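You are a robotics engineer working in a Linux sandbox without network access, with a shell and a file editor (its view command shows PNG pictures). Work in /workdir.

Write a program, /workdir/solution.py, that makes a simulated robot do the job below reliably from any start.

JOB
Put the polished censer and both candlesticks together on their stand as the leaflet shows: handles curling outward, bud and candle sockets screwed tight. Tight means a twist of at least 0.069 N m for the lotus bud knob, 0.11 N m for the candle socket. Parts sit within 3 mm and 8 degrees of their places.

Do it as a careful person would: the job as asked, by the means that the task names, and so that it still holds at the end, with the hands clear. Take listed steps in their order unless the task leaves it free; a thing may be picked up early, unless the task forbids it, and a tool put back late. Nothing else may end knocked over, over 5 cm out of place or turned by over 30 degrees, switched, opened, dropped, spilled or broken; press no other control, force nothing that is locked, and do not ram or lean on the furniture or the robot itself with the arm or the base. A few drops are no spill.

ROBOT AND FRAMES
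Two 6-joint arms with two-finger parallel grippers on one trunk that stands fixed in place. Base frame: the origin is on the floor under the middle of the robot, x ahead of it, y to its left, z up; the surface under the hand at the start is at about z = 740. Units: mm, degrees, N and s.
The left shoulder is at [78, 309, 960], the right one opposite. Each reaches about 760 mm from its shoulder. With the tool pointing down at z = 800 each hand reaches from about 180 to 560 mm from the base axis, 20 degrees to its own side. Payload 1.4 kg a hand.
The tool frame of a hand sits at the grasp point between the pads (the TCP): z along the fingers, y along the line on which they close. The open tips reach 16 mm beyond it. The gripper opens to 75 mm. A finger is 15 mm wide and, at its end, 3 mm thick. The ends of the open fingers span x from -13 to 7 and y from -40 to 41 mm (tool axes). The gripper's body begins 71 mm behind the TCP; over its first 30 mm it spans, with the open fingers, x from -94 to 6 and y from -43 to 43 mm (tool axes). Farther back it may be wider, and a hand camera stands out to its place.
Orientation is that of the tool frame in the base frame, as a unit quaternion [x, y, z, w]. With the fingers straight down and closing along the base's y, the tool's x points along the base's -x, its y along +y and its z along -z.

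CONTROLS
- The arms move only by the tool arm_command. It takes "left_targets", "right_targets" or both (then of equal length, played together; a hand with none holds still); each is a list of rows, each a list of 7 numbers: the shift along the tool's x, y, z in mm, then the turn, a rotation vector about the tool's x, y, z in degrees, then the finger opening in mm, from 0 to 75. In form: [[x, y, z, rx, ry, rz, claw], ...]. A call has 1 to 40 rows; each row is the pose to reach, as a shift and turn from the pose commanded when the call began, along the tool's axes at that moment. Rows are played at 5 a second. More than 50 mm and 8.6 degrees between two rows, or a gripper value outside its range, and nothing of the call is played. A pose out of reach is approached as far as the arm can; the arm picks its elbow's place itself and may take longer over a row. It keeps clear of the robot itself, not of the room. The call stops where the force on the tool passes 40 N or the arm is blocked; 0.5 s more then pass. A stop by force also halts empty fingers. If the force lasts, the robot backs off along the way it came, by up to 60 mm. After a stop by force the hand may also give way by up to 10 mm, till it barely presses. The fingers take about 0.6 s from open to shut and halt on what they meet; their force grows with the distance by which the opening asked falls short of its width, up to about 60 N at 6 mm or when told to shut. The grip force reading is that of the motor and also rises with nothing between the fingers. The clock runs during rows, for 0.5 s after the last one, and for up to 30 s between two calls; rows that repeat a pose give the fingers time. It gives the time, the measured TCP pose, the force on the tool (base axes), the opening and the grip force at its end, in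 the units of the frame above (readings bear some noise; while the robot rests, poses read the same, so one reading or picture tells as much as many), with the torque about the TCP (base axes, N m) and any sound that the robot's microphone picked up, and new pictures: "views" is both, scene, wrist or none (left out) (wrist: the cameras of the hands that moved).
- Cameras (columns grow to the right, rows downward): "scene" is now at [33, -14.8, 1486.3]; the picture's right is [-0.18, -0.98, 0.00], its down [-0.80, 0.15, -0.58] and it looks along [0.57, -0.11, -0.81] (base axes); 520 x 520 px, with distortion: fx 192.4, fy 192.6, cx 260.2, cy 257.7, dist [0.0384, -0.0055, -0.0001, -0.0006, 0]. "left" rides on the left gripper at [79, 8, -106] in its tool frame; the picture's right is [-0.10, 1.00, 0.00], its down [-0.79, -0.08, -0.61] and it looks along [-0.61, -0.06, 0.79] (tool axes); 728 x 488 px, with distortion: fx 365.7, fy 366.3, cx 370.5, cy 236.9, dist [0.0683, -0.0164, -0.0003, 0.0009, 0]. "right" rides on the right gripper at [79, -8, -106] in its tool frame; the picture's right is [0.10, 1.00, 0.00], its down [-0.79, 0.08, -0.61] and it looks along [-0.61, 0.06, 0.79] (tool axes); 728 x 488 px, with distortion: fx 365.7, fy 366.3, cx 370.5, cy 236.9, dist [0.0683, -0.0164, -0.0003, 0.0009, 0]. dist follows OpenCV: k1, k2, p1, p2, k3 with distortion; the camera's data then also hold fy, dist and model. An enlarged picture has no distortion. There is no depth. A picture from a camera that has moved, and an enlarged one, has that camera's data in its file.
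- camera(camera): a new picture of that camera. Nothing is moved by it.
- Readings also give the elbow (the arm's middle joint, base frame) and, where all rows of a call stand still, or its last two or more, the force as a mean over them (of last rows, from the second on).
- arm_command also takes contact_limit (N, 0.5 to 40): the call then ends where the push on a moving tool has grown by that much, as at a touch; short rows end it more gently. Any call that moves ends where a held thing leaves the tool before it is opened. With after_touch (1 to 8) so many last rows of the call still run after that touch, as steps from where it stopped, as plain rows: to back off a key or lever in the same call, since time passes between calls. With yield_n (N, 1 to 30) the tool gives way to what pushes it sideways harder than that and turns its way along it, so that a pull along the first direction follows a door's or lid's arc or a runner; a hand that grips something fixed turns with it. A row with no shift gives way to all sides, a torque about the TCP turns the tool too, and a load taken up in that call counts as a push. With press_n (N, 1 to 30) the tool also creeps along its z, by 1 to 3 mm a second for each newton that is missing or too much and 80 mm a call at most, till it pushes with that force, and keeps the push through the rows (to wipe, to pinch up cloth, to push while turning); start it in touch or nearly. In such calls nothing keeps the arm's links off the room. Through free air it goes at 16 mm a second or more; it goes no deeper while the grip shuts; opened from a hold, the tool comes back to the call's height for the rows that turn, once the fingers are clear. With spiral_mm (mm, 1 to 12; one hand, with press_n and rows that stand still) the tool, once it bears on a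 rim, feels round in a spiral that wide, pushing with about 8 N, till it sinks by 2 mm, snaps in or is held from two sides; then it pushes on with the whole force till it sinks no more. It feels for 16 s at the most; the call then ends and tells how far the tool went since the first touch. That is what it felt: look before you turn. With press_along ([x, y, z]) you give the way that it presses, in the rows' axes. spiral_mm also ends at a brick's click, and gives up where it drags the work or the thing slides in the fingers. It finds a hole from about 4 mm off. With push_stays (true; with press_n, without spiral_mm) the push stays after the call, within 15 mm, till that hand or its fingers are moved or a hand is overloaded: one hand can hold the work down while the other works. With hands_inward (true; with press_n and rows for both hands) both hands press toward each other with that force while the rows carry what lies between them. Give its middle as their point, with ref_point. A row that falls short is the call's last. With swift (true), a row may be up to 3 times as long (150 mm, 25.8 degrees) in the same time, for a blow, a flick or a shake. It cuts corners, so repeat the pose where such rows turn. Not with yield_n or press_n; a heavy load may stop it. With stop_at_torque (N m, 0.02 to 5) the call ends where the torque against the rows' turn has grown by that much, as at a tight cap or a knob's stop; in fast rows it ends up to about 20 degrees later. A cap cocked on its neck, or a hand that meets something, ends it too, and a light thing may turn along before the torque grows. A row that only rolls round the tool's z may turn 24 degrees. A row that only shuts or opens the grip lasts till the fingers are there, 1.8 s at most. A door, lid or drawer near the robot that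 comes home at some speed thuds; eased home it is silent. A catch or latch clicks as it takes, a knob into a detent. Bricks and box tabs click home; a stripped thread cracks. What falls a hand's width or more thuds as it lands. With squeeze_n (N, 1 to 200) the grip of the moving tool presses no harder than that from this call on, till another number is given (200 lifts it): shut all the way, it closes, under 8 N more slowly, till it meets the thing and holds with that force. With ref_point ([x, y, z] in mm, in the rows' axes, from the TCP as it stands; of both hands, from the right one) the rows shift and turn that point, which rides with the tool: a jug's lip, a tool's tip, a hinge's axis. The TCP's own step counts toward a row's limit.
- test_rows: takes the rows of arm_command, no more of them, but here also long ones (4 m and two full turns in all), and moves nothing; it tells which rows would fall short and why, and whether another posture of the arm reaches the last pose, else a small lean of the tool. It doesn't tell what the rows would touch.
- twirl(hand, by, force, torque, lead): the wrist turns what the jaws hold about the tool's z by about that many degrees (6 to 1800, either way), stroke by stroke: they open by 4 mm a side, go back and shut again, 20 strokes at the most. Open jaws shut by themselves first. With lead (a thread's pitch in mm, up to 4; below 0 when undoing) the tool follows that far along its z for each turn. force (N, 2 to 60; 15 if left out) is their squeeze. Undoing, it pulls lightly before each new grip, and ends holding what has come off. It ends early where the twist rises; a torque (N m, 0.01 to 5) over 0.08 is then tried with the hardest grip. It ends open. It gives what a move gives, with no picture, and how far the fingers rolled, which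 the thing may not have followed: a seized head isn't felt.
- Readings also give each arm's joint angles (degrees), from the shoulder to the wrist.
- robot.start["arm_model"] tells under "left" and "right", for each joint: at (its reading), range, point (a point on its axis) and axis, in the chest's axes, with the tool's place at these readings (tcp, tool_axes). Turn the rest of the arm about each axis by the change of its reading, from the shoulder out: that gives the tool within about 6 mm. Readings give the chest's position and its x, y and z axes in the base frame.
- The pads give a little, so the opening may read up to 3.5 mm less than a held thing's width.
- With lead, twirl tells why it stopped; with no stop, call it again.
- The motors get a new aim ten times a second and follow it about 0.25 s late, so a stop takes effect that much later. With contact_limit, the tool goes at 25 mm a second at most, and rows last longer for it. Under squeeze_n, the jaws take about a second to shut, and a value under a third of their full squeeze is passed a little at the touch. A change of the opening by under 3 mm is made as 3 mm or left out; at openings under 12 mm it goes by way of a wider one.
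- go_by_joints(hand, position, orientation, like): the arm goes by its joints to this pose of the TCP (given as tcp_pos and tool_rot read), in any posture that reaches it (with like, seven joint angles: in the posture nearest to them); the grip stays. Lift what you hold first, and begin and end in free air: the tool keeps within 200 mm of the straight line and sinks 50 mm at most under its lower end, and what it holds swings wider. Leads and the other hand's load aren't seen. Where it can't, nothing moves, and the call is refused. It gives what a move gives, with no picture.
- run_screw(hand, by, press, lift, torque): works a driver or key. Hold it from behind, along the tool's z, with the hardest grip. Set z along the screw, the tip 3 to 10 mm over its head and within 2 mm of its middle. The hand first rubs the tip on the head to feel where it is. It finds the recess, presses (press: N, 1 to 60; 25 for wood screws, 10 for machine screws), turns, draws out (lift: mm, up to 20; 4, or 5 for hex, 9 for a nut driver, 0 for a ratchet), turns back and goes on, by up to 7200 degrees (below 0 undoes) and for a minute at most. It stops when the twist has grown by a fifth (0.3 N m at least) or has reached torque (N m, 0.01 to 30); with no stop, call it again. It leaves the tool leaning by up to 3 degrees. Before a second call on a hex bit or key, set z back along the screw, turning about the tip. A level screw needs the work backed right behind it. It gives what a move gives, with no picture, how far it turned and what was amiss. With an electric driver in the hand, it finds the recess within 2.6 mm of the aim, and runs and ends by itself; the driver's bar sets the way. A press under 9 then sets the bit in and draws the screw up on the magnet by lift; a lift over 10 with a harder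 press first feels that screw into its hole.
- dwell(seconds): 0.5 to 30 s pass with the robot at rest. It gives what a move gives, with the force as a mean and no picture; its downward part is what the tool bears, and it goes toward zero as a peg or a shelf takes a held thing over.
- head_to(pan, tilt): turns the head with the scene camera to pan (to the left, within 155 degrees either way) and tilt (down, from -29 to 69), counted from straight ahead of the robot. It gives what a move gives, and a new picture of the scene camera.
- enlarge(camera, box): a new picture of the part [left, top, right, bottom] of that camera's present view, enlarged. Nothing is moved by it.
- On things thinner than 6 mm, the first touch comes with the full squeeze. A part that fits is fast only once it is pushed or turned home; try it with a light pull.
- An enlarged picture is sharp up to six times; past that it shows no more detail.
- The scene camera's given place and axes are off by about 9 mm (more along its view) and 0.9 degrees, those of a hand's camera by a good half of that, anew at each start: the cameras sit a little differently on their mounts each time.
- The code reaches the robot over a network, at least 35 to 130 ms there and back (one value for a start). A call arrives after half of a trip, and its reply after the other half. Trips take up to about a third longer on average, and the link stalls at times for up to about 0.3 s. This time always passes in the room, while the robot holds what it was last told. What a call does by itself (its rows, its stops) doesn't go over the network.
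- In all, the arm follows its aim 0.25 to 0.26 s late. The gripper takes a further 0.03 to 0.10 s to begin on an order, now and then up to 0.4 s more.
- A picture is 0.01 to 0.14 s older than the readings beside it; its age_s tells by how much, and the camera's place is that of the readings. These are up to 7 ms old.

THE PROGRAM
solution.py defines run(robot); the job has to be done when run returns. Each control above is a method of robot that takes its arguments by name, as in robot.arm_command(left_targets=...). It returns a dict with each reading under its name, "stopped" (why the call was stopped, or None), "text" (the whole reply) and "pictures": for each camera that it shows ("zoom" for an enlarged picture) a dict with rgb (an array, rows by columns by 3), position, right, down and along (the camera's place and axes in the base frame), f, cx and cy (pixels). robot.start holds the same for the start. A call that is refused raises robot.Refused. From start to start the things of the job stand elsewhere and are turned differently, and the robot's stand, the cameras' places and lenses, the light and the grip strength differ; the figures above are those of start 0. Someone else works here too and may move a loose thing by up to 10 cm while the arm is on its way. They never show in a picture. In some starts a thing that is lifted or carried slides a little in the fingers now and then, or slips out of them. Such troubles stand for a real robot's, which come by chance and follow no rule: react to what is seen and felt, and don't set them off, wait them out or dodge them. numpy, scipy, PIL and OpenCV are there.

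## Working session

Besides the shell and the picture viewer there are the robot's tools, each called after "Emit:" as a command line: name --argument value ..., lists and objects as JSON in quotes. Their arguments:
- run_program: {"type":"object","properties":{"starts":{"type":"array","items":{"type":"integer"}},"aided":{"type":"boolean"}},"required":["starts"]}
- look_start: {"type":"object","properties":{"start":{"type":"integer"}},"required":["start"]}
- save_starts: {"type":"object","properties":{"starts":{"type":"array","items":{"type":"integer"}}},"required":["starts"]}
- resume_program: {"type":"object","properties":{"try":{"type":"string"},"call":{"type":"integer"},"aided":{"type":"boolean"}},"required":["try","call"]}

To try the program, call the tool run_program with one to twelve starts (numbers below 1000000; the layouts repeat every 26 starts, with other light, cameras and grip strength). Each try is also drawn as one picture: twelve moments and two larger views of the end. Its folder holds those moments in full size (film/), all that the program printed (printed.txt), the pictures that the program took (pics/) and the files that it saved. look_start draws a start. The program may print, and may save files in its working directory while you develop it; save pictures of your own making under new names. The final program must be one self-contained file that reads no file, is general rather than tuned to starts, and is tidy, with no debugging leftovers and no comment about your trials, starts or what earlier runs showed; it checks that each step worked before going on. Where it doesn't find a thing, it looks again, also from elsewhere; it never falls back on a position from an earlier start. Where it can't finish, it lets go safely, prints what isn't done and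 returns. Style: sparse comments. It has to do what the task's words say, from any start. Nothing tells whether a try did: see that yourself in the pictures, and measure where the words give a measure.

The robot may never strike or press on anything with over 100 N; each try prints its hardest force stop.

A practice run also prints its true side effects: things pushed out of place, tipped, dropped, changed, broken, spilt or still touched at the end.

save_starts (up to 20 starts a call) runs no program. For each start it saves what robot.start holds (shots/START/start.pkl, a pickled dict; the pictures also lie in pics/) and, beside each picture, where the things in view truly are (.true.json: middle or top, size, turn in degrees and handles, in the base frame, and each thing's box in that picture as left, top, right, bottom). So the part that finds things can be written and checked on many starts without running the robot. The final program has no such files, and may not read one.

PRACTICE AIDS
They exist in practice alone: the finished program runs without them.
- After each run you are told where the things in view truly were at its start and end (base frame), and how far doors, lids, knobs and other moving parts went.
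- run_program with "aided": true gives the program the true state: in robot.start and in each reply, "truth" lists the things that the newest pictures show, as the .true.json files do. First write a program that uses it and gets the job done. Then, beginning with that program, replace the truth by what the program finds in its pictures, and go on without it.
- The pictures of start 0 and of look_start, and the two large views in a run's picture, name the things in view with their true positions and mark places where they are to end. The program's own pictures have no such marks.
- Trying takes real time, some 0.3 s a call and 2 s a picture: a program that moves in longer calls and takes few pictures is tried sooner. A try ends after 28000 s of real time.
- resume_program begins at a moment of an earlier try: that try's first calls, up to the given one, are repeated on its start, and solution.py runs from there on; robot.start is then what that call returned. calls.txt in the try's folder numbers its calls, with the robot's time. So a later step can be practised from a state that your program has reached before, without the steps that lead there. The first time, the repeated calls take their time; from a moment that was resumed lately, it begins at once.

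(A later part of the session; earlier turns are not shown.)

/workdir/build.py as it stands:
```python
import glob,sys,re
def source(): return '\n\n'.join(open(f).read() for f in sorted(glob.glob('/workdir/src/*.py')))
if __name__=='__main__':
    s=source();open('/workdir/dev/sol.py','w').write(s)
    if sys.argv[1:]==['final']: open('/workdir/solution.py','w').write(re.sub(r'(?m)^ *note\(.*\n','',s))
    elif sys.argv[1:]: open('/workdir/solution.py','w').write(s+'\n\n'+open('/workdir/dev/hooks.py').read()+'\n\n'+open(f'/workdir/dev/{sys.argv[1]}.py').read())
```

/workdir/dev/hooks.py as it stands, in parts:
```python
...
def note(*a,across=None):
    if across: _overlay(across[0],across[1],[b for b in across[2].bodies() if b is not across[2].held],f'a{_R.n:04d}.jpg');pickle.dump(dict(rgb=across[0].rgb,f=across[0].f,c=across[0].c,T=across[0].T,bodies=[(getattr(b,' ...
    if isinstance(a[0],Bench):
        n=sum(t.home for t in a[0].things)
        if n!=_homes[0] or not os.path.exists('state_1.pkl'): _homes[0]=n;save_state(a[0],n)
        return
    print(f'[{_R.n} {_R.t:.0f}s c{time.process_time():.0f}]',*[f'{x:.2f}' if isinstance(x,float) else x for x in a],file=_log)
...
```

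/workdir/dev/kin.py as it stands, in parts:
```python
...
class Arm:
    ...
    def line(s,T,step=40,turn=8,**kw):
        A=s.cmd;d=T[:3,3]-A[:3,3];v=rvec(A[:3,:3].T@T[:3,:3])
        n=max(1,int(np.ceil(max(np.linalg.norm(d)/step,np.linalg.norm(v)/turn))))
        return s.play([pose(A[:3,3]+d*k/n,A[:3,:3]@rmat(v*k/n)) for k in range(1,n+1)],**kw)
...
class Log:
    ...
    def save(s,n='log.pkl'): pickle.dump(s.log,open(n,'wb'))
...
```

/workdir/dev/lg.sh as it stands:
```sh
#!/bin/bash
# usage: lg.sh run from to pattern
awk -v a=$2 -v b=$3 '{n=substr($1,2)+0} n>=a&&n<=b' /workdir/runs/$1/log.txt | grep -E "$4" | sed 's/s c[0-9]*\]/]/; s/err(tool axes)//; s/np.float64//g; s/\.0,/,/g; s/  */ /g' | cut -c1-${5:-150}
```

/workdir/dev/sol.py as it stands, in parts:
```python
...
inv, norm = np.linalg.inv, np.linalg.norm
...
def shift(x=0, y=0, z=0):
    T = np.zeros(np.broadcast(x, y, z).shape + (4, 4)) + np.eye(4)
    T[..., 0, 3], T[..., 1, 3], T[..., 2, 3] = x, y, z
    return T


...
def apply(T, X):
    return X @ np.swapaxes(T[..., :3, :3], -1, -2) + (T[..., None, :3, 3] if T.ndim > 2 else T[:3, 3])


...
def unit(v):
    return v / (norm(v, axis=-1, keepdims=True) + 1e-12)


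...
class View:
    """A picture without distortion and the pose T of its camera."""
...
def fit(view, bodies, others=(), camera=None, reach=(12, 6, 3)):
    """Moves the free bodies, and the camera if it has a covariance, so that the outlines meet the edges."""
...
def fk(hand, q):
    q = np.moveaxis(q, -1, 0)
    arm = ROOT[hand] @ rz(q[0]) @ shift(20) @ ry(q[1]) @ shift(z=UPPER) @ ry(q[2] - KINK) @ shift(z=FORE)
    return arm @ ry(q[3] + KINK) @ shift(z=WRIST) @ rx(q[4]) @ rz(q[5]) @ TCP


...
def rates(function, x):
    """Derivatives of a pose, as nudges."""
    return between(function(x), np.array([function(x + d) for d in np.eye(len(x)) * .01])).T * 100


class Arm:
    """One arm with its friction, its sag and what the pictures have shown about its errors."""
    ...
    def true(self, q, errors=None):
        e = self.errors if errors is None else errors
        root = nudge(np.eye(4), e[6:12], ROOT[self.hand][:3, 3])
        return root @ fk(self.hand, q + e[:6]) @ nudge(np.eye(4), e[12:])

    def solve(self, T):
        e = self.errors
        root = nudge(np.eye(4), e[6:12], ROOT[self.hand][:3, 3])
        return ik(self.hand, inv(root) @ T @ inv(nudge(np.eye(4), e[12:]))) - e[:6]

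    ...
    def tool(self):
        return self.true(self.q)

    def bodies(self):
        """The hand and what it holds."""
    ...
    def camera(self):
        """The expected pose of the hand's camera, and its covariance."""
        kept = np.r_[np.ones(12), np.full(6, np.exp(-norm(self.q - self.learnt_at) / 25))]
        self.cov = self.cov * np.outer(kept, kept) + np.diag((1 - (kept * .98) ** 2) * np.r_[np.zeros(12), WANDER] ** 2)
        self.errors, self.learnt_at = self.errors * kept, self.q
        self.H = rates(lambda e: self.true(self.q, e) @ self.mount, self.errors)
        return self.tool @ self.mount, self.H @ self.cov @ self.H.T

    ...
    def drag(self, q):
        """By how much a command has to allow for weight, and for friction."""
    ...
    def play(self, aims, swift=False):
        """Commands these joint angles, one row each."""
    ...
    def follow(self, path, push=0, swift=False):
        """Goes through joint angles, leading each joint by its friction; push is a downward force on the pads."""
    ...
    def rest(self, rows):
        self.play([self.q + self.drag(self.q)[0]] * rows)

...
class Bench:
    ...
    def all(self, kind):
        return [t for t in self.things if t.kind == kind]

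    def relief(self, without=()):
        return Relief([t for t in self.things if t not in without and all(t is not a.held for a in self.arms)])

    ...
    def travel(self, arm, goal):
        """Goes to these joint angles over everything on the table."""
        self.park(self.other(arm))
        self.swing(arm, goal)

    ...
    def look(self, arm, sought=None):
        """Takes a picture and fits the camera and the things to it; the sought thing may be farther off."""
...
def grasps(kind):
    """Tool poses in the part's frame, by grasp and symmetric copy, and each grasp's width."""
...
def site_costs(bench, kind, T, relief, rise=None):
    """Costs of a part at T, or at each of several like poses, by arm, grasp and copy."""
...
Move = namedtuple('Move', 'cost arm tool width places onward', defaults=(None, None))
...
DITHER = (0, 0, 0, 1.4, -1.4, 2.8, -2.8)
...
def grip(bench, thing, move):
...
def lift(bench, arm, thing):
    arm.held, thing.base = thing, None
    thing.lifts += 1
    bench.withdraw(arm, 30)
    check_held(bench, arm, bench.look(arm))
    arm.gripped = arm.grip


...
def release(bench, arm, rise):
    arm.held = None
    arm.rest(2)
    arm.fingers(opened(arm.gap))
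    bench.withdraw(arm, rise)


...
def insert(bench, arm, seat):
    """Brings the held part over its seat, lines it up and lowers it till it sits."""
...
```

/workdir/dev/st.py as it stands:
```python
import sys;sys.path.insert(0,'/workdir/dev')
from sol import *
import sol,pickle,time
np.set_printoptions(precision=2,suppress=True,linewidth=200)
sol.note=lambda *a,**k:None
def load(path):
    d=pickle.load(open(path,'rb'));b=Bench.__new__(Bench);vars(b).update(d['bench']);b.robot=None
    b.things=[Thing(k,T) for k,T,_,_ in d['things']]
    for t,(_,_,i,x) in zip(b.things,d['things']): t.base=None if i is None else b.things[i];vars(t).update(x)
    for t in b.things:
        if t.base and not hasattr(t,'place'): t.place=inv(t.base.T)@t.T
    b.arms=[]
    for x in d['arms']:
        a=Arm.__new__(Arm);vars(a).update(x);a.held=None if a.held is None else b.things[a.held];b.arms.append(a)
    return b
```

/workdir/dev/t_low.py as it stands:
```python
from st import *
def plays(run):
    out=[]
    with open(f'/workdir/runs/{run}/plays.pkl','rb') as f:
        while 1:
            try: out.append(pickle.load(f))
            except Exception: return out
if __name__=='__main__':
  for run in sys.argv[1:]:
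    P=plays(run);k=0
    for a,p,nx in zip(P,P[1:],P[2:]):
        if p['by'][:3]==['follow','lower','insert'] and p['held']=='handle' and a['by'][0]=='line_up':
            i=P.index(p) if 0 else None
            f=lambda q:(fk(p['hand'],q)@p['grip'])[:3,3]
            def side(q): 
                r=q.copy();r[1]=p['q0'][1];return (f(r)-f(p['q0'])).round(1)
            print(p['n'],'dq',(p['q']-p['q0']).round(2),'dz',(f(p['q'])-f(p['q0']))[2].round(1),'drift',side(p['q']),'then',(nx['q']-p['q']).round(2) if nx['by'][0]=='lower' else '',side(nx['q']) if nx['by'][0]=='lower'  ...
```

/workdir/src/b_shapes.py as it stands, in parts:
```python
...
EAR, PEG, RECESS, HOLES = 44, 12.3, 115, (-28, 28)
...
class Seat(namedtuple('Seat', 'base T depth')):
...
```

View /tmp/m.jpg

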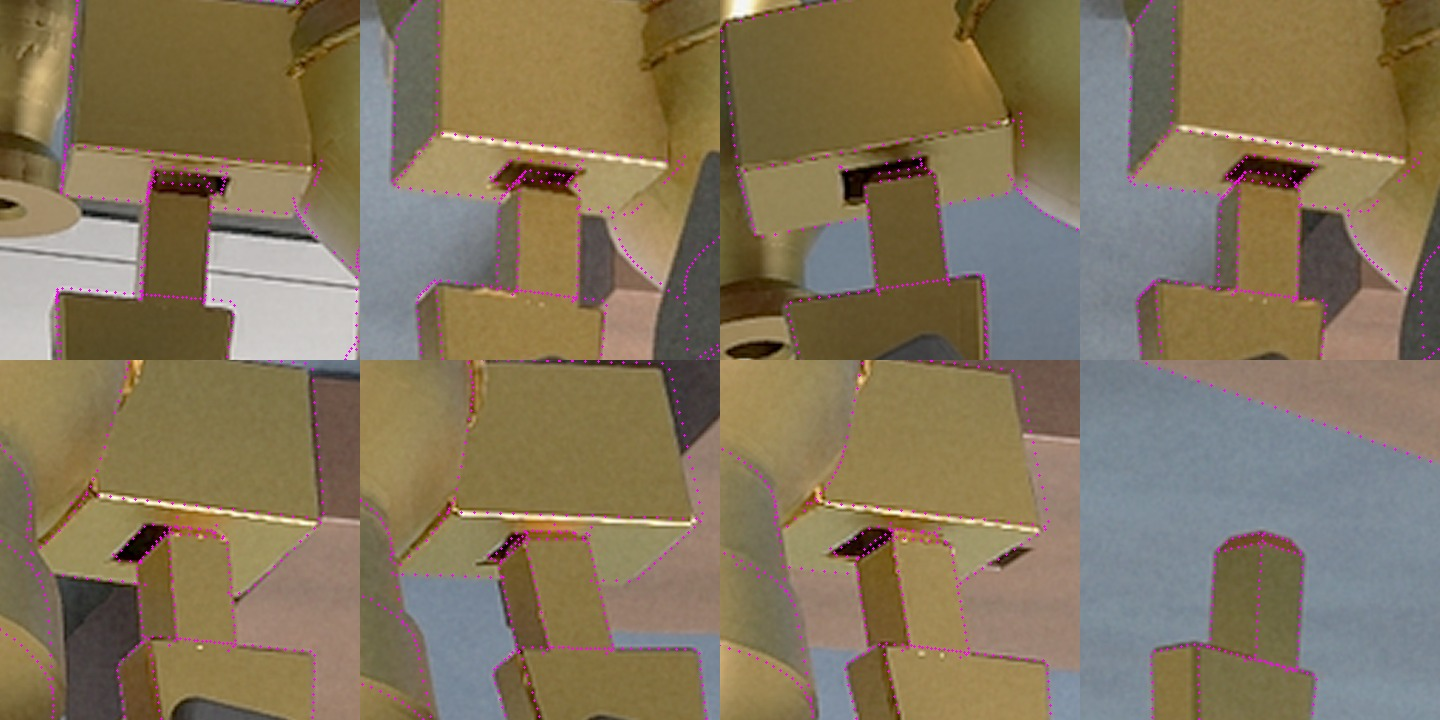

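```bash
cd /workdir; cat > dev/x9.py <<'E'
def assemble(bench):
    global DITHER
    best=None
    for t in bench.all('handle'):
        c=site_costs(bench,'handle',t.T,bench.relief([t]));a,g,k=np.unravel_index(c.argmin(),c.shape)
        if best is None or c.min()<best[0]: best=c.min(),t,Move(0,bench.arms[a],grasps('handle')[0][g,k],6)
    _,t,move=best;arm=move.arm;seat=Seat(t.base,t.place,PEG)
    grip(bench,t,move)
    for d in (0,1.5,-1.5,2.5):
        lift(bench,arm,t);DITHER=(d,0,0);note('TRY',d)
        insert(bench,arm,seat)
    release(bench,arm,50)
E
python build.py x9
```

```text
(no output)
```

Emit:
run_program --starts '[11,0]' --aided true

```text
start 11: the program ran to its end; ended at 379 s after 258 calls; force stops 0; side effects: none; picture: runs/045_start11/film.png
truly, at the start (base frame, mm): altar stand middle [424.0, -4.0, 752.0], turned -90.0 degrees; censer plinth middle [298.0, 46.0, 751.0], turned -74.0 degrees; censer bowl middle [661.0, -346.0, 774.0], turned 177.0 degrees; censer lid middle [296.0, -101.0, 758.0], turned 25.0 degrees; censer handle middle [521.0, 380.0, 779.0], turned -35.0 degrees; candlestick foot middle [308.0, 172.0, 794.0], turned 26.0 degrees; candlestick stem middle [561.0, 117.0, 767.0], turned -23.0 degrees; wax dish middle [499.0, 228.0, 746.0], turned 24.0 degrees; censer handle middle [490.0, 334.0, 779.0], turned -35.0 degrees; candlestick foot middle [587.0, -69.0, 794.0], turned 146.0 degrees; candlestick stem middle [396.0, -374.0, 767.0], turned 135.0 degrees; wax dish middle [515.0, -352.0, 746.0], turned 144.0 degrees; lotus bud knob middle [522.0, 0.0, 750.0], turned 161.0 degrees; candle socket middle [647.0, 295.0, 751.0], turned -127.0 degrees; candle socket middle [426.0,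 -218.0, 751.0], turned -37.0 degrees; handle block middle [497.0, 362.0, 751.0], turned -125.0 degrees
truly, at the end (base frame, mm): altar stand middle [424.0, -4.0, 752.0], turned -90.0 degrees; censer plinth middle [298.0, 46.0, 751.0], turned -74.0 degrees; censer bowl middle [661.0, -346.0, 774.0], turned 177.0 degrees; censer lid middle [296.0, -101.0, 758.0], turned 25.0 degrees; censer handle middle [520.0, 379.0, 779.0], turned -35.0 degrees; candlestick foot middle [308.0, 172.0, 794.0], turned 26.0 degrees; candlestick stem middle [561.0, 117.0, 767.0], turned -23.0 degrees; wax dish middle [499.0, 228.0, 746.0], turned 24.0 degrees; censer handle middle [488.0, 334.0, 779.0], turned -33.0 degrees; candlestick foot middle [587.0, -69.0, 794.0], turned 146.0 degrees; wax dish middle [515.0, -352.0, 746.0], turned 144.0 degrees; lotus bud knob middle [522.0, 0.0, 750.0], turned 161.0 degrees; candle socket middle [647.0, 295.0, 751.0], turned -127.0 degrees; candle socket middle [426.0, -218.0, 751.0], turned -37.0 degrees; handle block middle [496.0, 362.0, 751.0], turned -125.0 degrees; censer leaflet middle [778.0, 15.0, 873.0], turned -88.0 degrees
Not in place: plinth, bowl, lid, bud, handle, foot, stem, dish, socket

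start 0: the program ran to its end; ended at 371 s after 250 calls; force stops 0; side effects: none; picture: runs/045_start0/film.png
truly, at the start (base frame, mm): altar stand middle [634.0, -49.0, 752.0], turned -97.0 degrees; censer plinth middle [408.0, 304.0, 751.0], turned 5.0 degrees; censer bowl middle [572.0, -463.0, 774.0], turned 90.0 degrees; censer lid middle [501.0, 55.0, 758.0], turned -157.0 degrees; censer handle middle [618.0, 252.0, 779.0], turned -2.0 degrees; candlestick foot middle [513.0, -102.0, 794.0], turned 141.0 degrees; candlestick stem middle [495.0, 242.0, 767.0], turned 169.0 degrees; wax dish middle [386.0, 209.0, 746.0], turned -134.0 degrees; censer handle middle [616.0, 196.0, 779.0], turned -2.0 degrees; candlestick foot middle [383.0, -489.0, 794.0], turned -44.0 degrees; candlestick stem middle [343.0, -189.0, 767.0], turned 106.0 degrees; wax dish middle [641.0, -325.0, 746.0], turned 60.0 degrees; lotus bud knob middle [359.0, -1.0, 750.0], turned -153.0 degrees; candle socket middle [499.0, 126.0, 751.0], turned 10.0 degrees; candle socket middle [429.0, -265.0, 751.0], turned 83.0 degrees
truly, at the end (base frame, mm): altar stand middle [634.0, -49.0, 752.0], turned -97.0 degrees; censer plinth middle [408.0, 304.0, 751.0], turned 5.0 degrees; censer bowl middle [572.0, -463.0, 774.0], turned 90.0 degrees; censer lid middle [501.0, 55.0, 758.0], turned -157.0 degrees; censer handle middle [614.0, 252.0, 779.0], turned -1.0 degrees; candlestick foot middle [513.0, -102.0, 794.0], turned 141.0 degrees; candlestick stem middle [495.0, 242.0, 767.0], turned 169.0 degrees; wax dish middle [386.0, 209.0, 746.0], turned -134.0 degrees; censer handle middle [614.0, 197.0, 779.0], turned 0.0 degrees; candlestick foot middle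 [383.0, -489.0, 794.0], turned -44.0 degrees; candlestick stem middle [343.0, -189.0, 767.0], turned 106.0 degrees; lotus bud knob middle [359.0, -1.0, 750.0], turned -153.0 degrees; candle socket middle [499.0, 126.0, 751.0], turned 10.0 degrees; handle block middle [604.0, 225.0, 751.0], turned -90.0 degrees; censer leaflet middle [856.0, 46.0, 873.0], turned -98.0 degrees
Not in place: plinth, bowl, lid, bud, handle, foot, stem, dish, socket
```

```bash
cd /workdir; for s in 11 0; do dev/lg.sh 045_start$s 0 999 "TRY|viewp|across|over|entry|scrub|seated|TROUB|TEXT" 120; echo; done | sed 's/\[\([0-9]*\) [0-9]*\]/\1/'
```

```text
56 TRY 0
59 viewpoint right 1141 2.65 37.54 332.24 [ 43. 60. 41. 51. -12. 62.] [0.53 0.8 0.76]
63 across 0.79 0.77 0.49 473 [ 0.2 -0.4 -0.5] [ 0.1 -0.1 0.1] d [ 0.7 0.1 0.6 0. -1.1 0. ]
63 viewpoint right 1099 61.56 32.73 399.96 [ 33. 56. 47. 28. -52. -95.] [0.19 0.33 0.27]
67 across 0.70 0.63 0.66 585 [ 0.7 0.2 -1.5] [-0. -0. 0.] d [ 0. -0.1 0. 0.5 -0.2 -0.5]
69 across 0.67 0.65 0.59 572 [ 0.8 0.5 -1.4] [-0. -0. 0.] d [-0. 0.6 0.5 0.1 0.1 -0.2]
69 over [ 2.61 0.3 7.59 0.36 -0.48 -0.3 ]
78 entry [-0.59 -1.03 -5.06 -0.23 0.67 -0.07]
79 across 0.65 0.68 0.57 435 [ 1. 0.9 -0.7] [-0. 0.1 0.4] d [ 0.1 0.6 0.4 0.2 -0. -0.2]
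79 entry [-0.19 -0.56 -4.71 -0.11 0.54 -0.25]
82 seated [-0.28 0.08 1.09 -0.06 0.35 0.25]
84 TRY 1.50
90 viewpoint right 1102 0.45 38.56 391.85 [ 41. 36. 85. 6. -31. 72.] [0.55 0.79 0.79]
94 across 0.75 0.84 0.60 443 [ 0.2 -0.6 -0.4] [ 0.1 -0.1 0.1] d [ 1. -0.1 -0.5 0.1 -0.7 0. ]
94 viewpoint right 1119 55.45 30.51 405.00 [ 35. 59. 38. 44. -42. -88.] [0.2 0.37 0.31]
98 across 0.74 0.71 0.65 559 [ 0.6 -0.1 -0.7] [ 0. 0. -0.] d [ 0. -0.2 -0. 0.3 0. -0.3]
100 across 0.71 0.66 0.60 565 [ 0.6 -0.2 -0.6] [ 0. 0. -0.] d [ 0.4 0.9 0.3 0.1 -0.1 -0.1]
100 over [ 0.78 -0.85 3.8 0.17 0.29 -0.24]
107 across 0.70 0.59 0.58 581 [ 0.8 -0.2 -0.6] [-0. -0. 0.] d [ 0. -0.9 -0.9 -0.1 -0.1 -0.1]
107 over [ 2.61 -1.25 3.05 -0.45 -0.24 -0.03]
112 entry [ 0.47 -1.37 -1.01 -0.32 0.41 -0.08]
113 scrub [ 0.47 -1.07 -1.02 -0.32 0.56 -0.05]
115 across 0.70 0.67 0.65 554 [ 0.6 -0.4 -0.5] [0. 0. 0.] d [-0.1 0.6 0.7 0. -0. -0.1]
115 entry [ 0.82 -0.73 -0.29 -0.31 0.53 -0.14]
118 viewpoint right 1154 -13.21 37.74 312.16 [ 48. 58. 55. 41. -17. 86.] [0.71 0.66 0.77]
122 across 0.79 0.78 0.55 405 [ 0.6 -0.9 0.3] [ 0. -0. 0.] d [0.8 0. 0.3 0. 0. 0.1]
122 viewpoint right 1078 50.31 24.34 368.95 [ 38. 48. 74. 6. -38. -78.] [0.19 0.27 0.23]
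126 across 0.70 0.71 0.62 581 [ 0.5 -0.2 -0.7] [ 0.2 0.1 -0.1] d [ 0. 0.1 -0.1 0.1 -0.8 -0.1]
128 across 0.65 0.69 0.60 570 [ 0.5 -0.1 -0.6] [ 0.1 0.1 -0. ] d [ 0.1 -0.1 -0.3 -0.1 -0. -0.2]
128 over [-2.34 0.22 2.53 -0.11 0.46 -0.23]
131 across 0.66 0.73 0.57 586 [ 0.6 -0. -0.4] [ 0.3 0.1 -0.1] d [-0. -0.2 -0.3 -0.1 -0. -0. ]
131 over [ 1.23 0.26 2.52 -0.05 -0.24 -0.26]
132 entry [-1.14 0.15 -6.27 0.02 0.63 -0.3 ]
133 across 0.65 0.69 0.59 466 [ 0.9 -0. -0.5] [0.1 0. 0.1] d [ 0.1 0.4 0.3 0. -0.1 -0. ]
133 entry [-0.81 0.42 -5.95 -0.05 0.51 -0.33]
136 seated [-0.49 -0.99 0.03 0. 0.64 -0.23]
138 TRY -1.50
143 viewpoint right 1139 3.50 38.98 369.13 [ 43. 54. 45. 47. -20. 51.] [0.51 0.82 0.8 ]
147 across 0.77 0.79 0.46 410 [-0. -0.4 -0.4] [ 0.1 -0.2 0. ] d [1.1 0. 0. 0.1 1.2 0. ]
147 viewpoint right 1122 58.13 19.63 438.28 [ 28. 60. 52. 12. -48. -69.] [0.2 0.36 0.28]
151 across 0.69 0.68 0.61 608 [ 0.1 -0. -0.5] [0.2 0.1 0. ] d [ 0. 0.1 0.1 0.2 -1.9 0. ]
153 across 0.67 0.68 0.61 595 [ 0.2 0. -0.7] [0.2 0. 0.1] d [ 0.1 0.1 -0.1 -0.2 -0.3 0. ]
153 over [-1.39 0.98 5.63 -0.27 -0.21 -0.22]
161 across 0.69 0.68 0.59 604 [ 0.4 -0. -0.8] [0.1 0. 0.1] d [0.2 0.5 0.2 0. 0.1 0.1]
161 over [ 2.13 1.45 6.33 0.42 -0.75 -0.25]
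169 entry [-1.43 0.8 -0.15 0.06 0.25 -0.21]
170 scrub [-1.3 0.69 -0.21 0.04 0.53 -0.23]
172 across 0.67 0.67 0.61 588 [ 0.5 -0.2 -0.8] [0.1 0. 0.1] d [-0.1 0.2 0.5 -0. -0.2 -0. ]
172 entry [-1.15 1.17 0.31 -0.04 0.39 -0.24]
175 viewpoint right 1147 -0.22 36.86 371.64 [ 43. 41. 72. 21. -23. 59.] [0.55 0.79 0.75]
179 across 0.74 0.79 0.58 445 [ 0.1 -0.7 -0.6] [ 0.1 -0.1 0. ] d [ 1.2 -0. -0.2 0.1 -0.8 0.1]
179 viewpoint right 1138 52.33 31.75 393.33 [ 35. 42. 78. 0. -50. -85.] [0.19 0.38 0.31]
183 across 0.64 0.61 0.61 586 [ 0.5 0.2 -0.8] [ 0.1 0.1 -0.1] d [ 0. 0.1 -0.1 0.6 0. -0.3]
185 across 0.62 0.66 0.60 591 [ 0.5 0.3 -0.7] [ 0.1 0.1 -0.1] d [-0.1 0.4 0.5 0.1 0.2 -0.1]
185 over [-1.27 1.04 4.38 0.32 0.41 -0.27]
191 across 0.62 0.62 0.61 621 [ 0.6 0.3 -0.2] [ 0.2 0.1 -0.1] d [-0.1 -0.6 -0.6 0.1 0.1 -0.1]
191 over [ 1.81 -0.12 4.27 -0.01 -0.26 -0.19]
193 entry [-1.32 -0.41 -7.67 -0.03 0.86 -0.32]
194 across 0.55 0.12 0.57 487 [ 0.9 0.6 -0.2] [-0. -0. -0.] d [ 0.2 0.7 0.4 0.1 -0.1 -0. ]
194 entry [-0.8 0.03 -7.3 0.01 0.68 -0.33]
197 seated [-0.38 -0.14 0.61 0.05 0.11 0.27]
199 TRY 2.50
205 viewpoint right 1162 2.22 40.28 403.30 [ 40. 40. 77. 10. -41. 71.] [0.53 0.8 0.84]
209 across 0.75 0.81 0.60 349 [-0. -0.2 -0.2] [ 0.1 -0.1 0.1] d [ 1.1 0.1 0.3 -0.1 -0.4 0.1]
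209 viewpoint right 1133 49.32 37.36 423.50 [ 38. 37. 76. 1. -34. -75.] [0.21 0.43 0.38]
213 across 0.68 0.61 0.61 567 [ 0.8 0.4 -1.1] [ 0.1 0. -0. ] d [ 0. 0.3 -0.2 0.1 -0.5 0. ]
215 across 0.65 0.60 0.64 512 [ 0.4 0.5 -0.7] [ 0.1 0. -0. ] d [-0.1 0.7 0.6 0. -0.1 0. ]
215 over [ 2.11 -0.38 5.54 -0.06 -0.03 0.14]
224 across 0.66 0.53 0.58 562 [ 0.8 0.5 -0.4] [0.2 0.1 0. ] d [ 0.1 -0.6 -0.6 -0. 0.1 0. ]
224 over [ 4.25 -1.88 5.19 -0.35 -0.46 0.15]
230 entry [ 1.84 -1.44 -0.27 -0.12 0.44 0.13]
231 scrub [ 1.9 -1.28 -0.31 -0.03 0.52 0.13]
233 across 0.66 0.61 0.61 547 [1.1 0.4 0.3] [0.1 0. 0. ] d [-0.1 0.2 0.2 -0.1 -0.2 0. ]
233 entry [ 2.14 -0.77 0.1 -0.2 0.53 0.21]
236 viewpoint right 1155 2.16 38.26 373.12 [ 41. 51. 62. 33. -36. 67.] [0.53 0.81 0.78]
240 across 0.80 0.79 0.58 363 [ 0.2 -0.7 -0.2] [ 0.1 -0.1 0.1] d [ 0.9 0.1 0.1 -0. -0.2 0.1]
240 viewpoint right 1110 51.48 25.70 396.63 [ 35. 53. 57. 11. -35. -53.] [0.19 0.39 0.3 ]
244 across 0.75 0.65 0.62 589 [ 0.3 -0.1 -0.8] [ 0.2 0. -0. ] d [ 0. 0.2 -0. 0.2 -0.5 -0.1]
246 across 0.69 0.65 0.60 583 [ 0.5 -0.2 -1.1] [0.2 0. 0. ] d [ 0.2 0.3 0.1 -0. -0.1 -0. ]
246 over [-0.36 0.42 5.43 -0.08 0.32 0.01]
249 across 0.67 0.68 0.59 581 [ 0.4 -0.2 -1.2] [0.2 0. 0. ] d [-0.1 -0.2 -0. 0.1 0.1 -0. ]
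249 over [ 2.27 0.07 5.56 0.03 -0.2 -0.08]
251 entry [-1.23 -0.53 -5.93 -0.02 1.04 -0.14]
252 across 0.62 0.63 0.63 441 [ 0.4 -0.3 -1.9] [0.2 0. 0.2] d [ 0.4 0.6 0. 0.1 -0.2 -0.1]
252 entry [-0.57 -0.31 -5.93 -0.05 0.83 -0.19]
255 seated [-0.13 -0.22 0.59 -0.09 0.35 0.15]

58 TRY 0
61 viewpoint right 1102 -2.92 41.37 435.72 [ 36. 43. 59. 24. -8. -82.] [0.3 0.92 0.87]
65 across 0.82 0.81 0.73 516 [ 1.2 -0.4 -1.3] [-0. -0. -0.1] d [-1.2 0. -0. -0.5 -0.4 0.1]
65 viewpoint right 1052 -49.45 34.14 349.27 [ 36. 51. 63. 32. -13. 62.] [0.29 0.36 0.36]
69 across 0.61 0.63 0.64 456 [-0.9 -1.3 -1.1] [ 0.2 -0.1 0.2] d [ 0. -0.5 0.3 0. 0.6 0.2]
71 across 0.61 0.64 0.72 379 [-0.7 -1.1 -0.8] [ 0.2 -0. 0.2] d [0.5 0.7 1.3 0.1 0.1 0.3]
71 over [-1.74 1.64 4.25 0.27 0.57 0.37]
74 across 0.59 0.66 0.73 385 [-0.3 -1. -0.6] [ 0.2 -0.1 0.3] d [-0.1 -0.7 -0.8 0.1 0.4 0.1]
74 over [ 1.81 -0.93 4.94 -0.46 0.18 0.24]
77 entry [-1.39 0.74 -4.82 -0.36 1.14 0.38]
78 across 0.61 0.57 0.60 323 [-0.1 -0.7 -0.2] [ 0.3 -0.1 0.4] d [ 1.1 -0.9 0.4 0. -0.2 0. ]
78 entry [-0.32 -0.16 -4.45 -0.35 0.91 0.41]
81 seated [ 0.36 -0.24 0.47 -0.03 -0.08 -0.04]
83 TRY 1.50
88 viewpoint right 1120 -8.75 42.46 395.20 [ 42. 45. 56. 43. -7. -94.] [0.32 0.9 0.88]
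93 across 0.66 0.79 0.67 338 [ 0.4 0.1 -0.5] [ 0. -0.1 -0.1] d [-0.2 0.2 0.9 -0.2 -0.7 -0.1]
93 viewpoint right 1191 -66.53 28.30 392.90 [51. 36. 83. 33. 18. 82.] [0.28 0.29 0.3 ]
97 across 0.67 0.62 0.67 466 [-1.6 -0.8 -1.3] [ 0.1 -0.2 0.3] d [-0. -0.4 0.5 -0. 0.2 0.2]
99 across 0.64 0.62 0.61 505 [-1.2 -0.6 -1.3] [ 0.1 -0.4 0.3] d [ 0.3 -1.2 -0.3 -0.1 0.2 -0.1]
99 over [-0.37 -0.27 4.1 0.08 0.52 0.05]
105 across 0.65 0.59 0.67 464 [-1. -0.5 -0.6] [ 0. -0.7 0.4] d [-0.4 0.4 -0.3 -0.1 0.1 0.1]
105 over [ 3.59 0.06 5.86 0.09 -0.2 0.07]
107 entry [ 1.25 0.34 -0.48 0.08 0.45 0.06]
108 scrub [ 3.56 -0.35 -0.61 0.11 0.09 0.03]
110 across 0.64 0.58 0.69 425 [-0.4 -0.2 0.2] [0.2 0.1 0.3] d [-0. 1.2 0.8 0.1 0.4 0. ]
110 entry [3.8 0.73 0.49 0.07 0.46 0.13]
113 viewpoint right 1069 -9.92 38.18 438.40 [ 37. 30. 80. 9. -11. -68.] [0.35 0.92 0.8 ]
117 across 0.70 0.76 0.70 483 [ 0.8 -0.5 -0.5] [-0.1 -0. -0.2] d [ 0.2 -0.1 -0.7 -0.5 -1.2 0.1]
117 viewpoint right 1072 -66.56 28.07 384.17 [51. 40. 76. 36. 19. 75.] [0.32 0.3 0.3 ]
121 across 0.69 0.59 0.66 481 [-1. -1.1 -1.1] [ 0.1 -0.6 0.5] d [-0. -0.2 -0. 0.3 1.1 -0. ]
123 across 0.67 0.57 0.72 388 [-1. -1.1 -1. ] [ 0.2 -0.2 0.4] d [ 0.4 0.7 1.3 -0.3 -1. 0. ]
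123 over [-0.43 2.06 5.05 -0.12 -0.58 0.23]
135 across 0.66 0.63 0.67 465 [-0.2 -0.6 0.4] [ 0.1 -0.8 0.5] d [-0. -1.6 -1.2 0.1 0.7 0.1]
135 over [ 2.49 -2.13 4.91 -0.65 -0.46 0.03]
143 across 0.65 0.62 0.69 460 [-0.1 -0.3 0.7] [ 0.2 -0.7 0.7] d [0. 0.1 0.2 0.1 0.4 0.1]
143 over [ 1.91 -0.22 4.94 -0.01 -0. 0.41]
144 entry [-1.08 -0.38 -4.6 0.07 0.89 0.37]
145 across 0.63 0.63 0.61 353 [-0.1 -0.2 0.8] [ 0.2 -0.1 0.4] d [ 0.1 0.8 0.8 -0. -0.4 -0.1]
145 entry [-0.91 0.43 -3.8 0.04 0.53 0.25]
148 seated [-0.02 0.24 0.79 -0.04 0.05 0.13]
150 TRY -1.50
155 viewpoint right 1144 -4.28 41.07 442.64 [ 34. 38. 62. 22. -16. -71.] [0.31 0.92 0.87]
159 across 0.80 0.70 0.71 473 [ 0.5 0.1 -1.3] [-0. -0. -0.2] d [-0.2 -0. -0.2 -0.3 -1.1 -0.2]
159 viewpoint right 1069 -61.34 32.51 379.88 [44. 38. 84. 29. 1. 83.] [0.29 0.31 0.33]
163 across 0.69 0.64 0.68 465 [-0.8 -0.9 -0.9] [ 0.2 -0.3 0.3] d [ 0. 0.2 -0.1 0.3 1.6 -0.3]
165 across 0.71 0.68 0.73 353 [-1.1 -1. -0.9] [ 0.2 -0.1 0.2] d [ 0.5 1.2 1.6 -0.1 -1.1 0.1]
165 over [-3.51 0.82 5.46 0.09 -0.56 0.17]
177 across 0.69 0.63 0.69 409 [-1.1 -1. -0.9] [ 0.2 -0.3 0.3] d [-0.3 -0.8 -0.9 0.1 0.3 0. ]
177 over [ 1.04 -0.69 6.53 -0.33 -1.28 0.07]
180 entry [-1.58 0.01 -4.32 -0.15 -0.44 0.13]
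181 across 0.73 0.63 0.62 282 [-1.3 -0.9 -0.9] [0.2 0. 0.2] d [ 0.6 -0.1 0.8 -0. -0.5 0.1]
181 entry [-0.96 -0.06 -3.53 -0.18 -0.94 0.21]
184 seated [-1.52 0.69 0.91 -0.08 -0.29 0.19]
186 TRY 2.50
191 viewpoint right 1134 1.51 42.69 415.35 [ 34. 50. 45. 26. -19. -77.] [0.27 0.92 0.9 ]
195 across 0.81 0.79 0.75 558 [ 0.4 -0.2 -1.1] [ 0.1 -0. -0.2] d [-0.3 -0.1 -0.4 -0.1 -0.4 0.1]
195 viewpoint right 1169 -50.97 30.68 394.01 [39. 40. 71. 42. 8. 51.] [0.26 0.35 0.33]
199 across 0.74 0.70 0.65 490 [ 0.3 -1. -0.2] [-0.1 -0. -0.1] d [ 0. -0.2 0.1 0.1 0.8 0. ]
201 across 0.60 0.67 0.74 416 [-0.9 -2.7 -0.3] [ 0.2 -0.1 0.3] d [0.5 0.6 1.3 0.1 0. 0.1]
201 over [ 2.25 0.43 6.27 0.19 0.43 -0.23]
206 across 0.68 0.68 0.66 464 [ 0.4 -0.8 -0. ] [-0.1 -0.1 -0.1] d [-0. -0.9 -1. -0. -0.1 -0. ]
206 over [ 5.32 -1.15 6.6 -0.29 -0.33 -0.26]
212 entry [ 2.42 -0.23 -0.96 -0.14 0.53 -0.18]
213 scrub [ 3.23 0.16 -1.05 -0.14 0.38 -0.14]
215 across 0.63 0.56 0.65 450 [ 0.4 -0.5 0.7] [-0.1 -0. -0.2] d [ 1. -0.6 0.7 0.1 0. -0. ]
215 entry [ 4.44 0.02 -0.23 -0.07 0.41 -0.14]
218 viewpoint right 1095 -2.22 39.69 419.98 [ 35. 47. 51. 29. -15. -75.] [0.28 0.93 0.83]
222 across 0.80 0.89 0.67 651 [ 1.2 -0.3 -1.1] [-0.1 -0. -0.1] d [-0.1 0. 0. -0.6 -1.1 0. ]
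222 viewpoint right 1158 -53.87 31.11 302.96 [38. 57. 61. 34. -4. 74.] [0.27 0.3 0.29]
226 across 0.74 0.68 0.60 547 [-0.6 -1. -0.2] [ 0.2 -0.4 0.2] d [ 0. -0.5 0.6 0.1 0.5 -0.2]
228 across 0.74 0.67 0.69 496 [-0.7 -1. 0.1] [ 0.2 -0.2 0.2] d [-0. -0.1 -0.1 -0.1 -0.1 0. ]
228 over [-3.33 0.6 2.93 0.17 0.53 -0.19]
240 across 0.67 0.64 0.69 480 [ 0.1 -0.6 0.8] [ 0.2 -0.3 0.3] d [-0.6 0.1 -0.7 0.1 0.3 -0. ]
240 over [ 1.81 0.26 5.43 0.16 -0.3 -0.22]
243 entry [-2.09 0.26 -8.37 0.19 0.9 -0.27]
244 across 0.69 0.00 0.53 337 [0.6 0.2 1. ] [-0. -0. 0.] d [ 0.5 0. 0.6 0.1 -0.2 0.1]
244 entry [-1.61 0.27 -7.76 0.25 0.68 -0.15]
247 seated [-0.7 1.39 0.43 0.07 0.27 0.06]
```

```bash
cd /workdir/dev; cat > t_hyst.py <<'E'
from t_low import *
import glob
rows=[]
for run in sys.argv[1:]:
    P=plays(run);prev=None
    A=Arm.__new__(Arm)
    for f in sorted(glob.glob(f'/workdir/runs/{run}/across*.pkl')):
        n=int(f[-8:-4]);d=pickle.load(open(f,'rb'));H=d['bodies'][-1][1]
        mine=[p for p in P if p['n']<n and p['held']];p=mine[-1];A.hand=p['hand'];A.held=None
        sag,fr=A.drag(p['q']);u=p['aims'][-1]-p['q']-sag
        feats={'lead':u}
        for w in (.05,.1,.2,.4):
            s=np.zeros(6)
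            for x in mine: s=(s+x['q']-x['q0']).clip(-w,w)
            feats[w]=s/w
        J=rates(lambda x:fk(p['hand'],x)@p['grip'],p['q'])[:3]
        cur=dict(n=n,eye=d['T'][:3,3],g=apply(inv(d['tool']),H[:3,3]),f=feats,by=p['by'][:2])
        if prev and norm(prev['eye']-cur['eye'])<8 and not any('scrub' in x['by'] for x in mine if x['n']>prev['n']) and 'lower' not in cur['by']:
            R=d['T'][:3,:3];s=unit(H[:3,3]-cur['eye']);a=unit(np.cross(s,(0,0,1)));B=np.array([a,np.cross(a,s)])
            y=B@d['tool'][:3,:3]@(cur['g']-prev['g'])
            rows.append((y,{k:B@J*(feats[k]-prev['f'][k]) for k in feats}))
        prev=cur
y=np.concatenate([r[0] for r in rows]);print(len(y),'rms',y.std())
for k in rows[0][1]:
    X=np.concatenate([r[1][k] for r in rows])[:,:5]
    c=np.linalg.solve(X.T@X+.3*np.eye(5),X.T@y);print(k,c.round(3),'res',(y-X@c).std().round(2),'sd',(np.sqrt(np.diag(inv(X.T@X+.3*np.eye(5))))*(y-X@c).std()).round(3))
E
sed -i 's/precision=2/precision=3/' st.py; OPENBLAS_NUM_THREADS=1 python t_hyst.py 045_start11 045_start0; sed -i 's/precision=3/precision=2/' st.py
```

```text
52 rms 0.8386663855764606
lead [-0.441 -0.03  -0.044 -0.031 -0.163] res 0.48 sd [0.064 0.007 0.017 0.032 0.065]
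0.05 [-0.106 -0.039 -0.038 -0.01  -0.078] res 0.48 sd [0.018 0.01  0.015 0.019 0.035]
0.1 [-0.132 -0.032 -0.047 -0.01  -0.067] res 0.47 sd [0.02  0.01  0.016 0.02  0.034]
0.2 [-0.221 -0.022 -0.033  0.024 -0.049] res 0.43 sd [0.026 0.01  0.017 0.021 0.027]
0.4 [-0.269 -0.013 -0.026  0.034  0.084] res 0.48 sd [0.045 0.011 0.02  0.025 0.038]
```

```bash
cd /workdir; cat > dev/x9.py <<'E'
def assemble(bench):
    out=[];robot=bench.robot
    t=bench.all('stand')[0];a=bench.arms[0]
    pl=bench.all('plinth')[0]
    c=site_costs(bench,'plinth',pl.T,bench.relief([pl]));i,g,k=np.unravel_index(c.argmin(),c.shape);a=bench.arms[i]
    bench.travel(a,a.solve(shift(z=45)@pl.T@grasps('plinth')[0][g,k]))
    for _ in range(3): bench.look(a)
    for t in bench.things: t.cov=None
    def rec(tag):
        r=robot.camera(camera=a.hand);T=a.tool@a.mount
        H=rates(lambda q:a.true(q)@a.mount,a.q);v=View(r['pictures'][a.hand],T)
        ts=[t for t in bench.things if t.kind!='leaflet']
        fit(v,ts,a.bodies(),H@H.T*.4**2+np.eye(6)*1e-5,(6,3,2,2))
        out.append(dict(tag=tag,q=a.q,aim=a.aim,sag=a.drag(a.q)[0],read=a.tool,true=v.T@inv(a.mount),J=rates(lambda q:a.true(q),a.q),torque=a.reply[a.hand+'_torque'],force=a.reply[a.hand+'_force']))
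    rec('start')
    for j,steps in ((0,[.15]*7+[-.15]*12+[.15]*9),(4,[.25]*5+[-.25]*10+[.25]*7)):
        e=np.eye(6)[j]
        for s in steps: a.play([a.aim+e*s]*2);rec(('stair',j))
        a.rest(2);rec('rest')
        for s,d in ((1,.15),(1,.3),(-1,.15),(-1,.15),(-1,.3),(1,.15),(1,.15),(1,.45),(-1,.45)):
            sag,fr=a.drag(a.q);q=a.q
            a.play([q+sag+e*s*(d+fr-.12)]*2+[q+sag+e*s*d]);rec(('pulse',j,s*d))
    for j,s in ((3,1),(3,-1),(3,1),(3,-1),(1,1),(1,-1),(1,1),(1,-1)):
        a.follow(a.q+np.outer([.4,.7,.9,1,1],np.eye(6)[j])*s);rec(('follow',j,s))
    pickle.dump(out,open('out.pkl','wb'))
E
python build.py x9
```

```text
(no output)
```

Emit:
run_program --starts '[11,0]' --aided true

```text
start 11: the program ran to its end; ended at 175 s after 207 calls; force stops 0; side effects: none; picture: runs/046_start11/film.png
truly, at the start (base frame, mm): altar stand middle [424.0, -4.0, 752.0], turned -90.0 degrees; censer plinth middle [298.0, 46.0, 751.0], turned -74.0 degrees; censer bowl middle [661.0, -346.0, 774.0], turned 177.0 degrees; censer lid middle [296.0, -101.0, 758.0], turned 25.0 degrees; censer handle middle [521.0, 380.0, 779.0], turned -35.0 degrees; candlestick foot middle [308.0, 172.0, 794.0], turned 26.0 degrees; candlestick stem middle [561.0, 117.0, 767.0], turned -23.0 degrees; wax dish middle [499.0, 228.0, 746.0], turned 24.0 degrees; censer handle middle [490.0, 334.0, 779.0], turned -35.0 degrees; candlestick foot middle [587.0, -69.0, 794.0], turned 146.0 degrees; candlestick stem middle [396.0, -374.0, 767.0], turned 135.0 degrees; wax dish middle [515.0, -352.0, 746.0], turned 144.0 degrees; lotus bud knob middle [522.0, 0.0, 750.0], turned 161.0 degrees; candle socket middle [647.0, 295.0, 751.0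], turned -127.0 degrees; candle socket middle [426.0, -218.0, 751.0], turned -37.0 degrees; handle block middle [497.0, 362.0, 751.0], turned -125.0 degrees
truly, at the end (base frame, mm): altar stand middle [424.0, -4.0, 752.0], turned -90.0 degrees; censer plinth middle [298.0, 46.0, 751.0], turned -74.0 degrees; censer bowl middle [661.0, -346.0, 774.0], turned 177.0 degrees; censer lid middle [296.0, -101.0, 758.0], turned 25.0 degrees; candlestick foot middle [308.0, 172.0, 794.0], turned 26.0 degrees; candlestick stem middle [561.0, 117.0, 767.0], turned -23.0 degrees; candlestick foot middle [587.0, -69.0, 794.0], turned 146.0 degrees; candlestick stem middle [396.0, -374.0, 767.0], turned 135.0 degrees; wax dish middle [515.0, -352.0, 746.0], turned 144.0 degrees; lotus bud knob middle [522.0, 0.0, 750.0], turned 161.0 degrees; candle socket middle [647.0, 295.0, 751.0], turned -127.0 degrees; candle socket middle [426.0, -218.0, 751.0], turned -37.0 degrees
Not in place: plinth, bowl, lid, bud, handle, foot, stem, dish, socket

start 0: the program ran to its end; ended at 190 s after 207 calls; force stops 0; side effects: none; picture: runs/046_start0/film.png
truly, at the start (base frame, mm): altar stand middle [634.0, -49.0, 752.0], turned -97.0 degrees; censer plinth middle [408.0, 304.0, 751.0], turned 5.0 degrees; censer bowl middle [572.0, -463.0, 774.0], turned 90.0 degrees; censer lid middle [501.0, 55.0, 758.0], turned -157.0 degrees; censer handle middle [618.0, 252.0, 779.0], turned -2.0 degrees; candlestick foot middle [513.0, -102.0, 794.0], turned 141.0 degrees; candlestick stem middle [495.0, 242.0, 767.0], turned 169.0 degrees; wax dish middle [386.0, 209.0, 746.0], turned -134.0 degrees; censer handle middle [616.0, 196.0, 779.0], turned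 -2.0 degrees; candlestick foot middle [383.0, -489.0, 794.0], turned -44.0 degrees; candlestick stem middle [343.0, -189.0, 767.0], turned 106.0 degrees; wax dish middle [641.0, -325.0, 746.0], turned 60.0 degrees; lotus bud knob middle [359.0, -1.0, 750.0], turned -153.0 degrees; candle socket middle [499.0, 126.0, 751.0], turned 10.0 degrees; candle socket middle [429.0, -265.0, 751.0], turned 83.0 degrees
truly, at the end (base frame, mm): altar stand middle [634.0, -49.0, 752.0], turned -97.0 degrees; censer plinth middle [408.0, 304.0, 751.0], turned 5.0 degrees; censer bowl middle [572.0, -463.0, 774.0], turned 90.0 degrees; censer lid middle [501.0, 55.0, 758.0], turned -157.0 degrees; censer handle middle [618.0, 252.0, 779.0], turned -2.0 degrees; candlestick foot middle [513.0, -102.0, 794.0], turned 141.0 degrees; candlestick stem middle [495.0, 242.0, 767.0], turned 169.0 degrees; wax dish middle [386.0, 209.0, 746.0], turned -134.0 degrees; censer handle middle [616.0, 196.0, 779.0], turned -2.0 degrees; candlestick foot middle [383.0, -489.0, 794.0], turned -44.0 degrees; candlestick stem middle [343.0, -189.0, 767.0], turned 106.0 degrees; wax dish middle [641.0, -325.0, 746.0], turned 60.0 degrees; lotus bud knob middle [359.0, -1.0, 750.0], turned -153.0 degrees; candle socket middle [499.0, 126.0, 751.0], turned 10.0 degrees; candle socket middle [429.0, -265.0, 751.0], turned 83.0 degrees; handle block middle [607.0, 224.0, 751.0], turned -92.0 degrees
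Not in place: plinth, bowl, lid, bud, handle, foot, stem, dish, socket
```

```bash
cd /workdir/dev; cat > t_back.py <<'E'
from st import *
from PIL import Image,ImageDraw
M=Image.new('RGB',(1400,800),'white');dr=ImageDraw.Draw(M)
for r,run in enumerate(sys.argv[1:]):
    o=pickle.load(open(f'/workdir/runs/{run}/out.pkl','rb'));o0=o[0]
    t=unit(o0['J'][:3,0]);print('mm/deg',o0['J'][:3].T@t,o0['q'])
    for i,x in enumerate(o):
        for val,col in (((x['true']-o0['true'])[:3,3]@t,'red'),((x['read']-o0['read'])[:3,3]@t,'blue'),(o0['J'][:3].T@t@(x['aim']-x['sag']-o0['q']),'grey'),(((x['true']-x['read'])[:3,3]@t)*3,'green')):
            X,Y=20+i*17,200+400*r-val*20;dr.ellipse((X-3,Y-3,X+3,Y+3),fill=col)
        g=x['tag'];dr.text((X-4,380+400*r),(g if isinstance(g,str) else g[0][0]+str(g[1]))[:2],fill='black')
    for k in range(-8,9,2): dr.line((0,200+400*r-k*20,1400,200+400*r-k*20),fill=(220,220,220))
M.save('/tmp/m.png')
E
OPENBLAS_NUM_THREADS=1 python t_back.py 046_start11 046_start0
```

```text
mm/deg [ 6.18  0.03  0.09  0.06 -2.93  0.68] [-47.01  28.44 107.45  37.99   3.4   30.3 ]
mm/deg [ 6.08 -0.01 -0.04 -0.02 -2.91  0.77] [  1.3   26.91 109.89  33.88  -0.3   -4.1 ]
```

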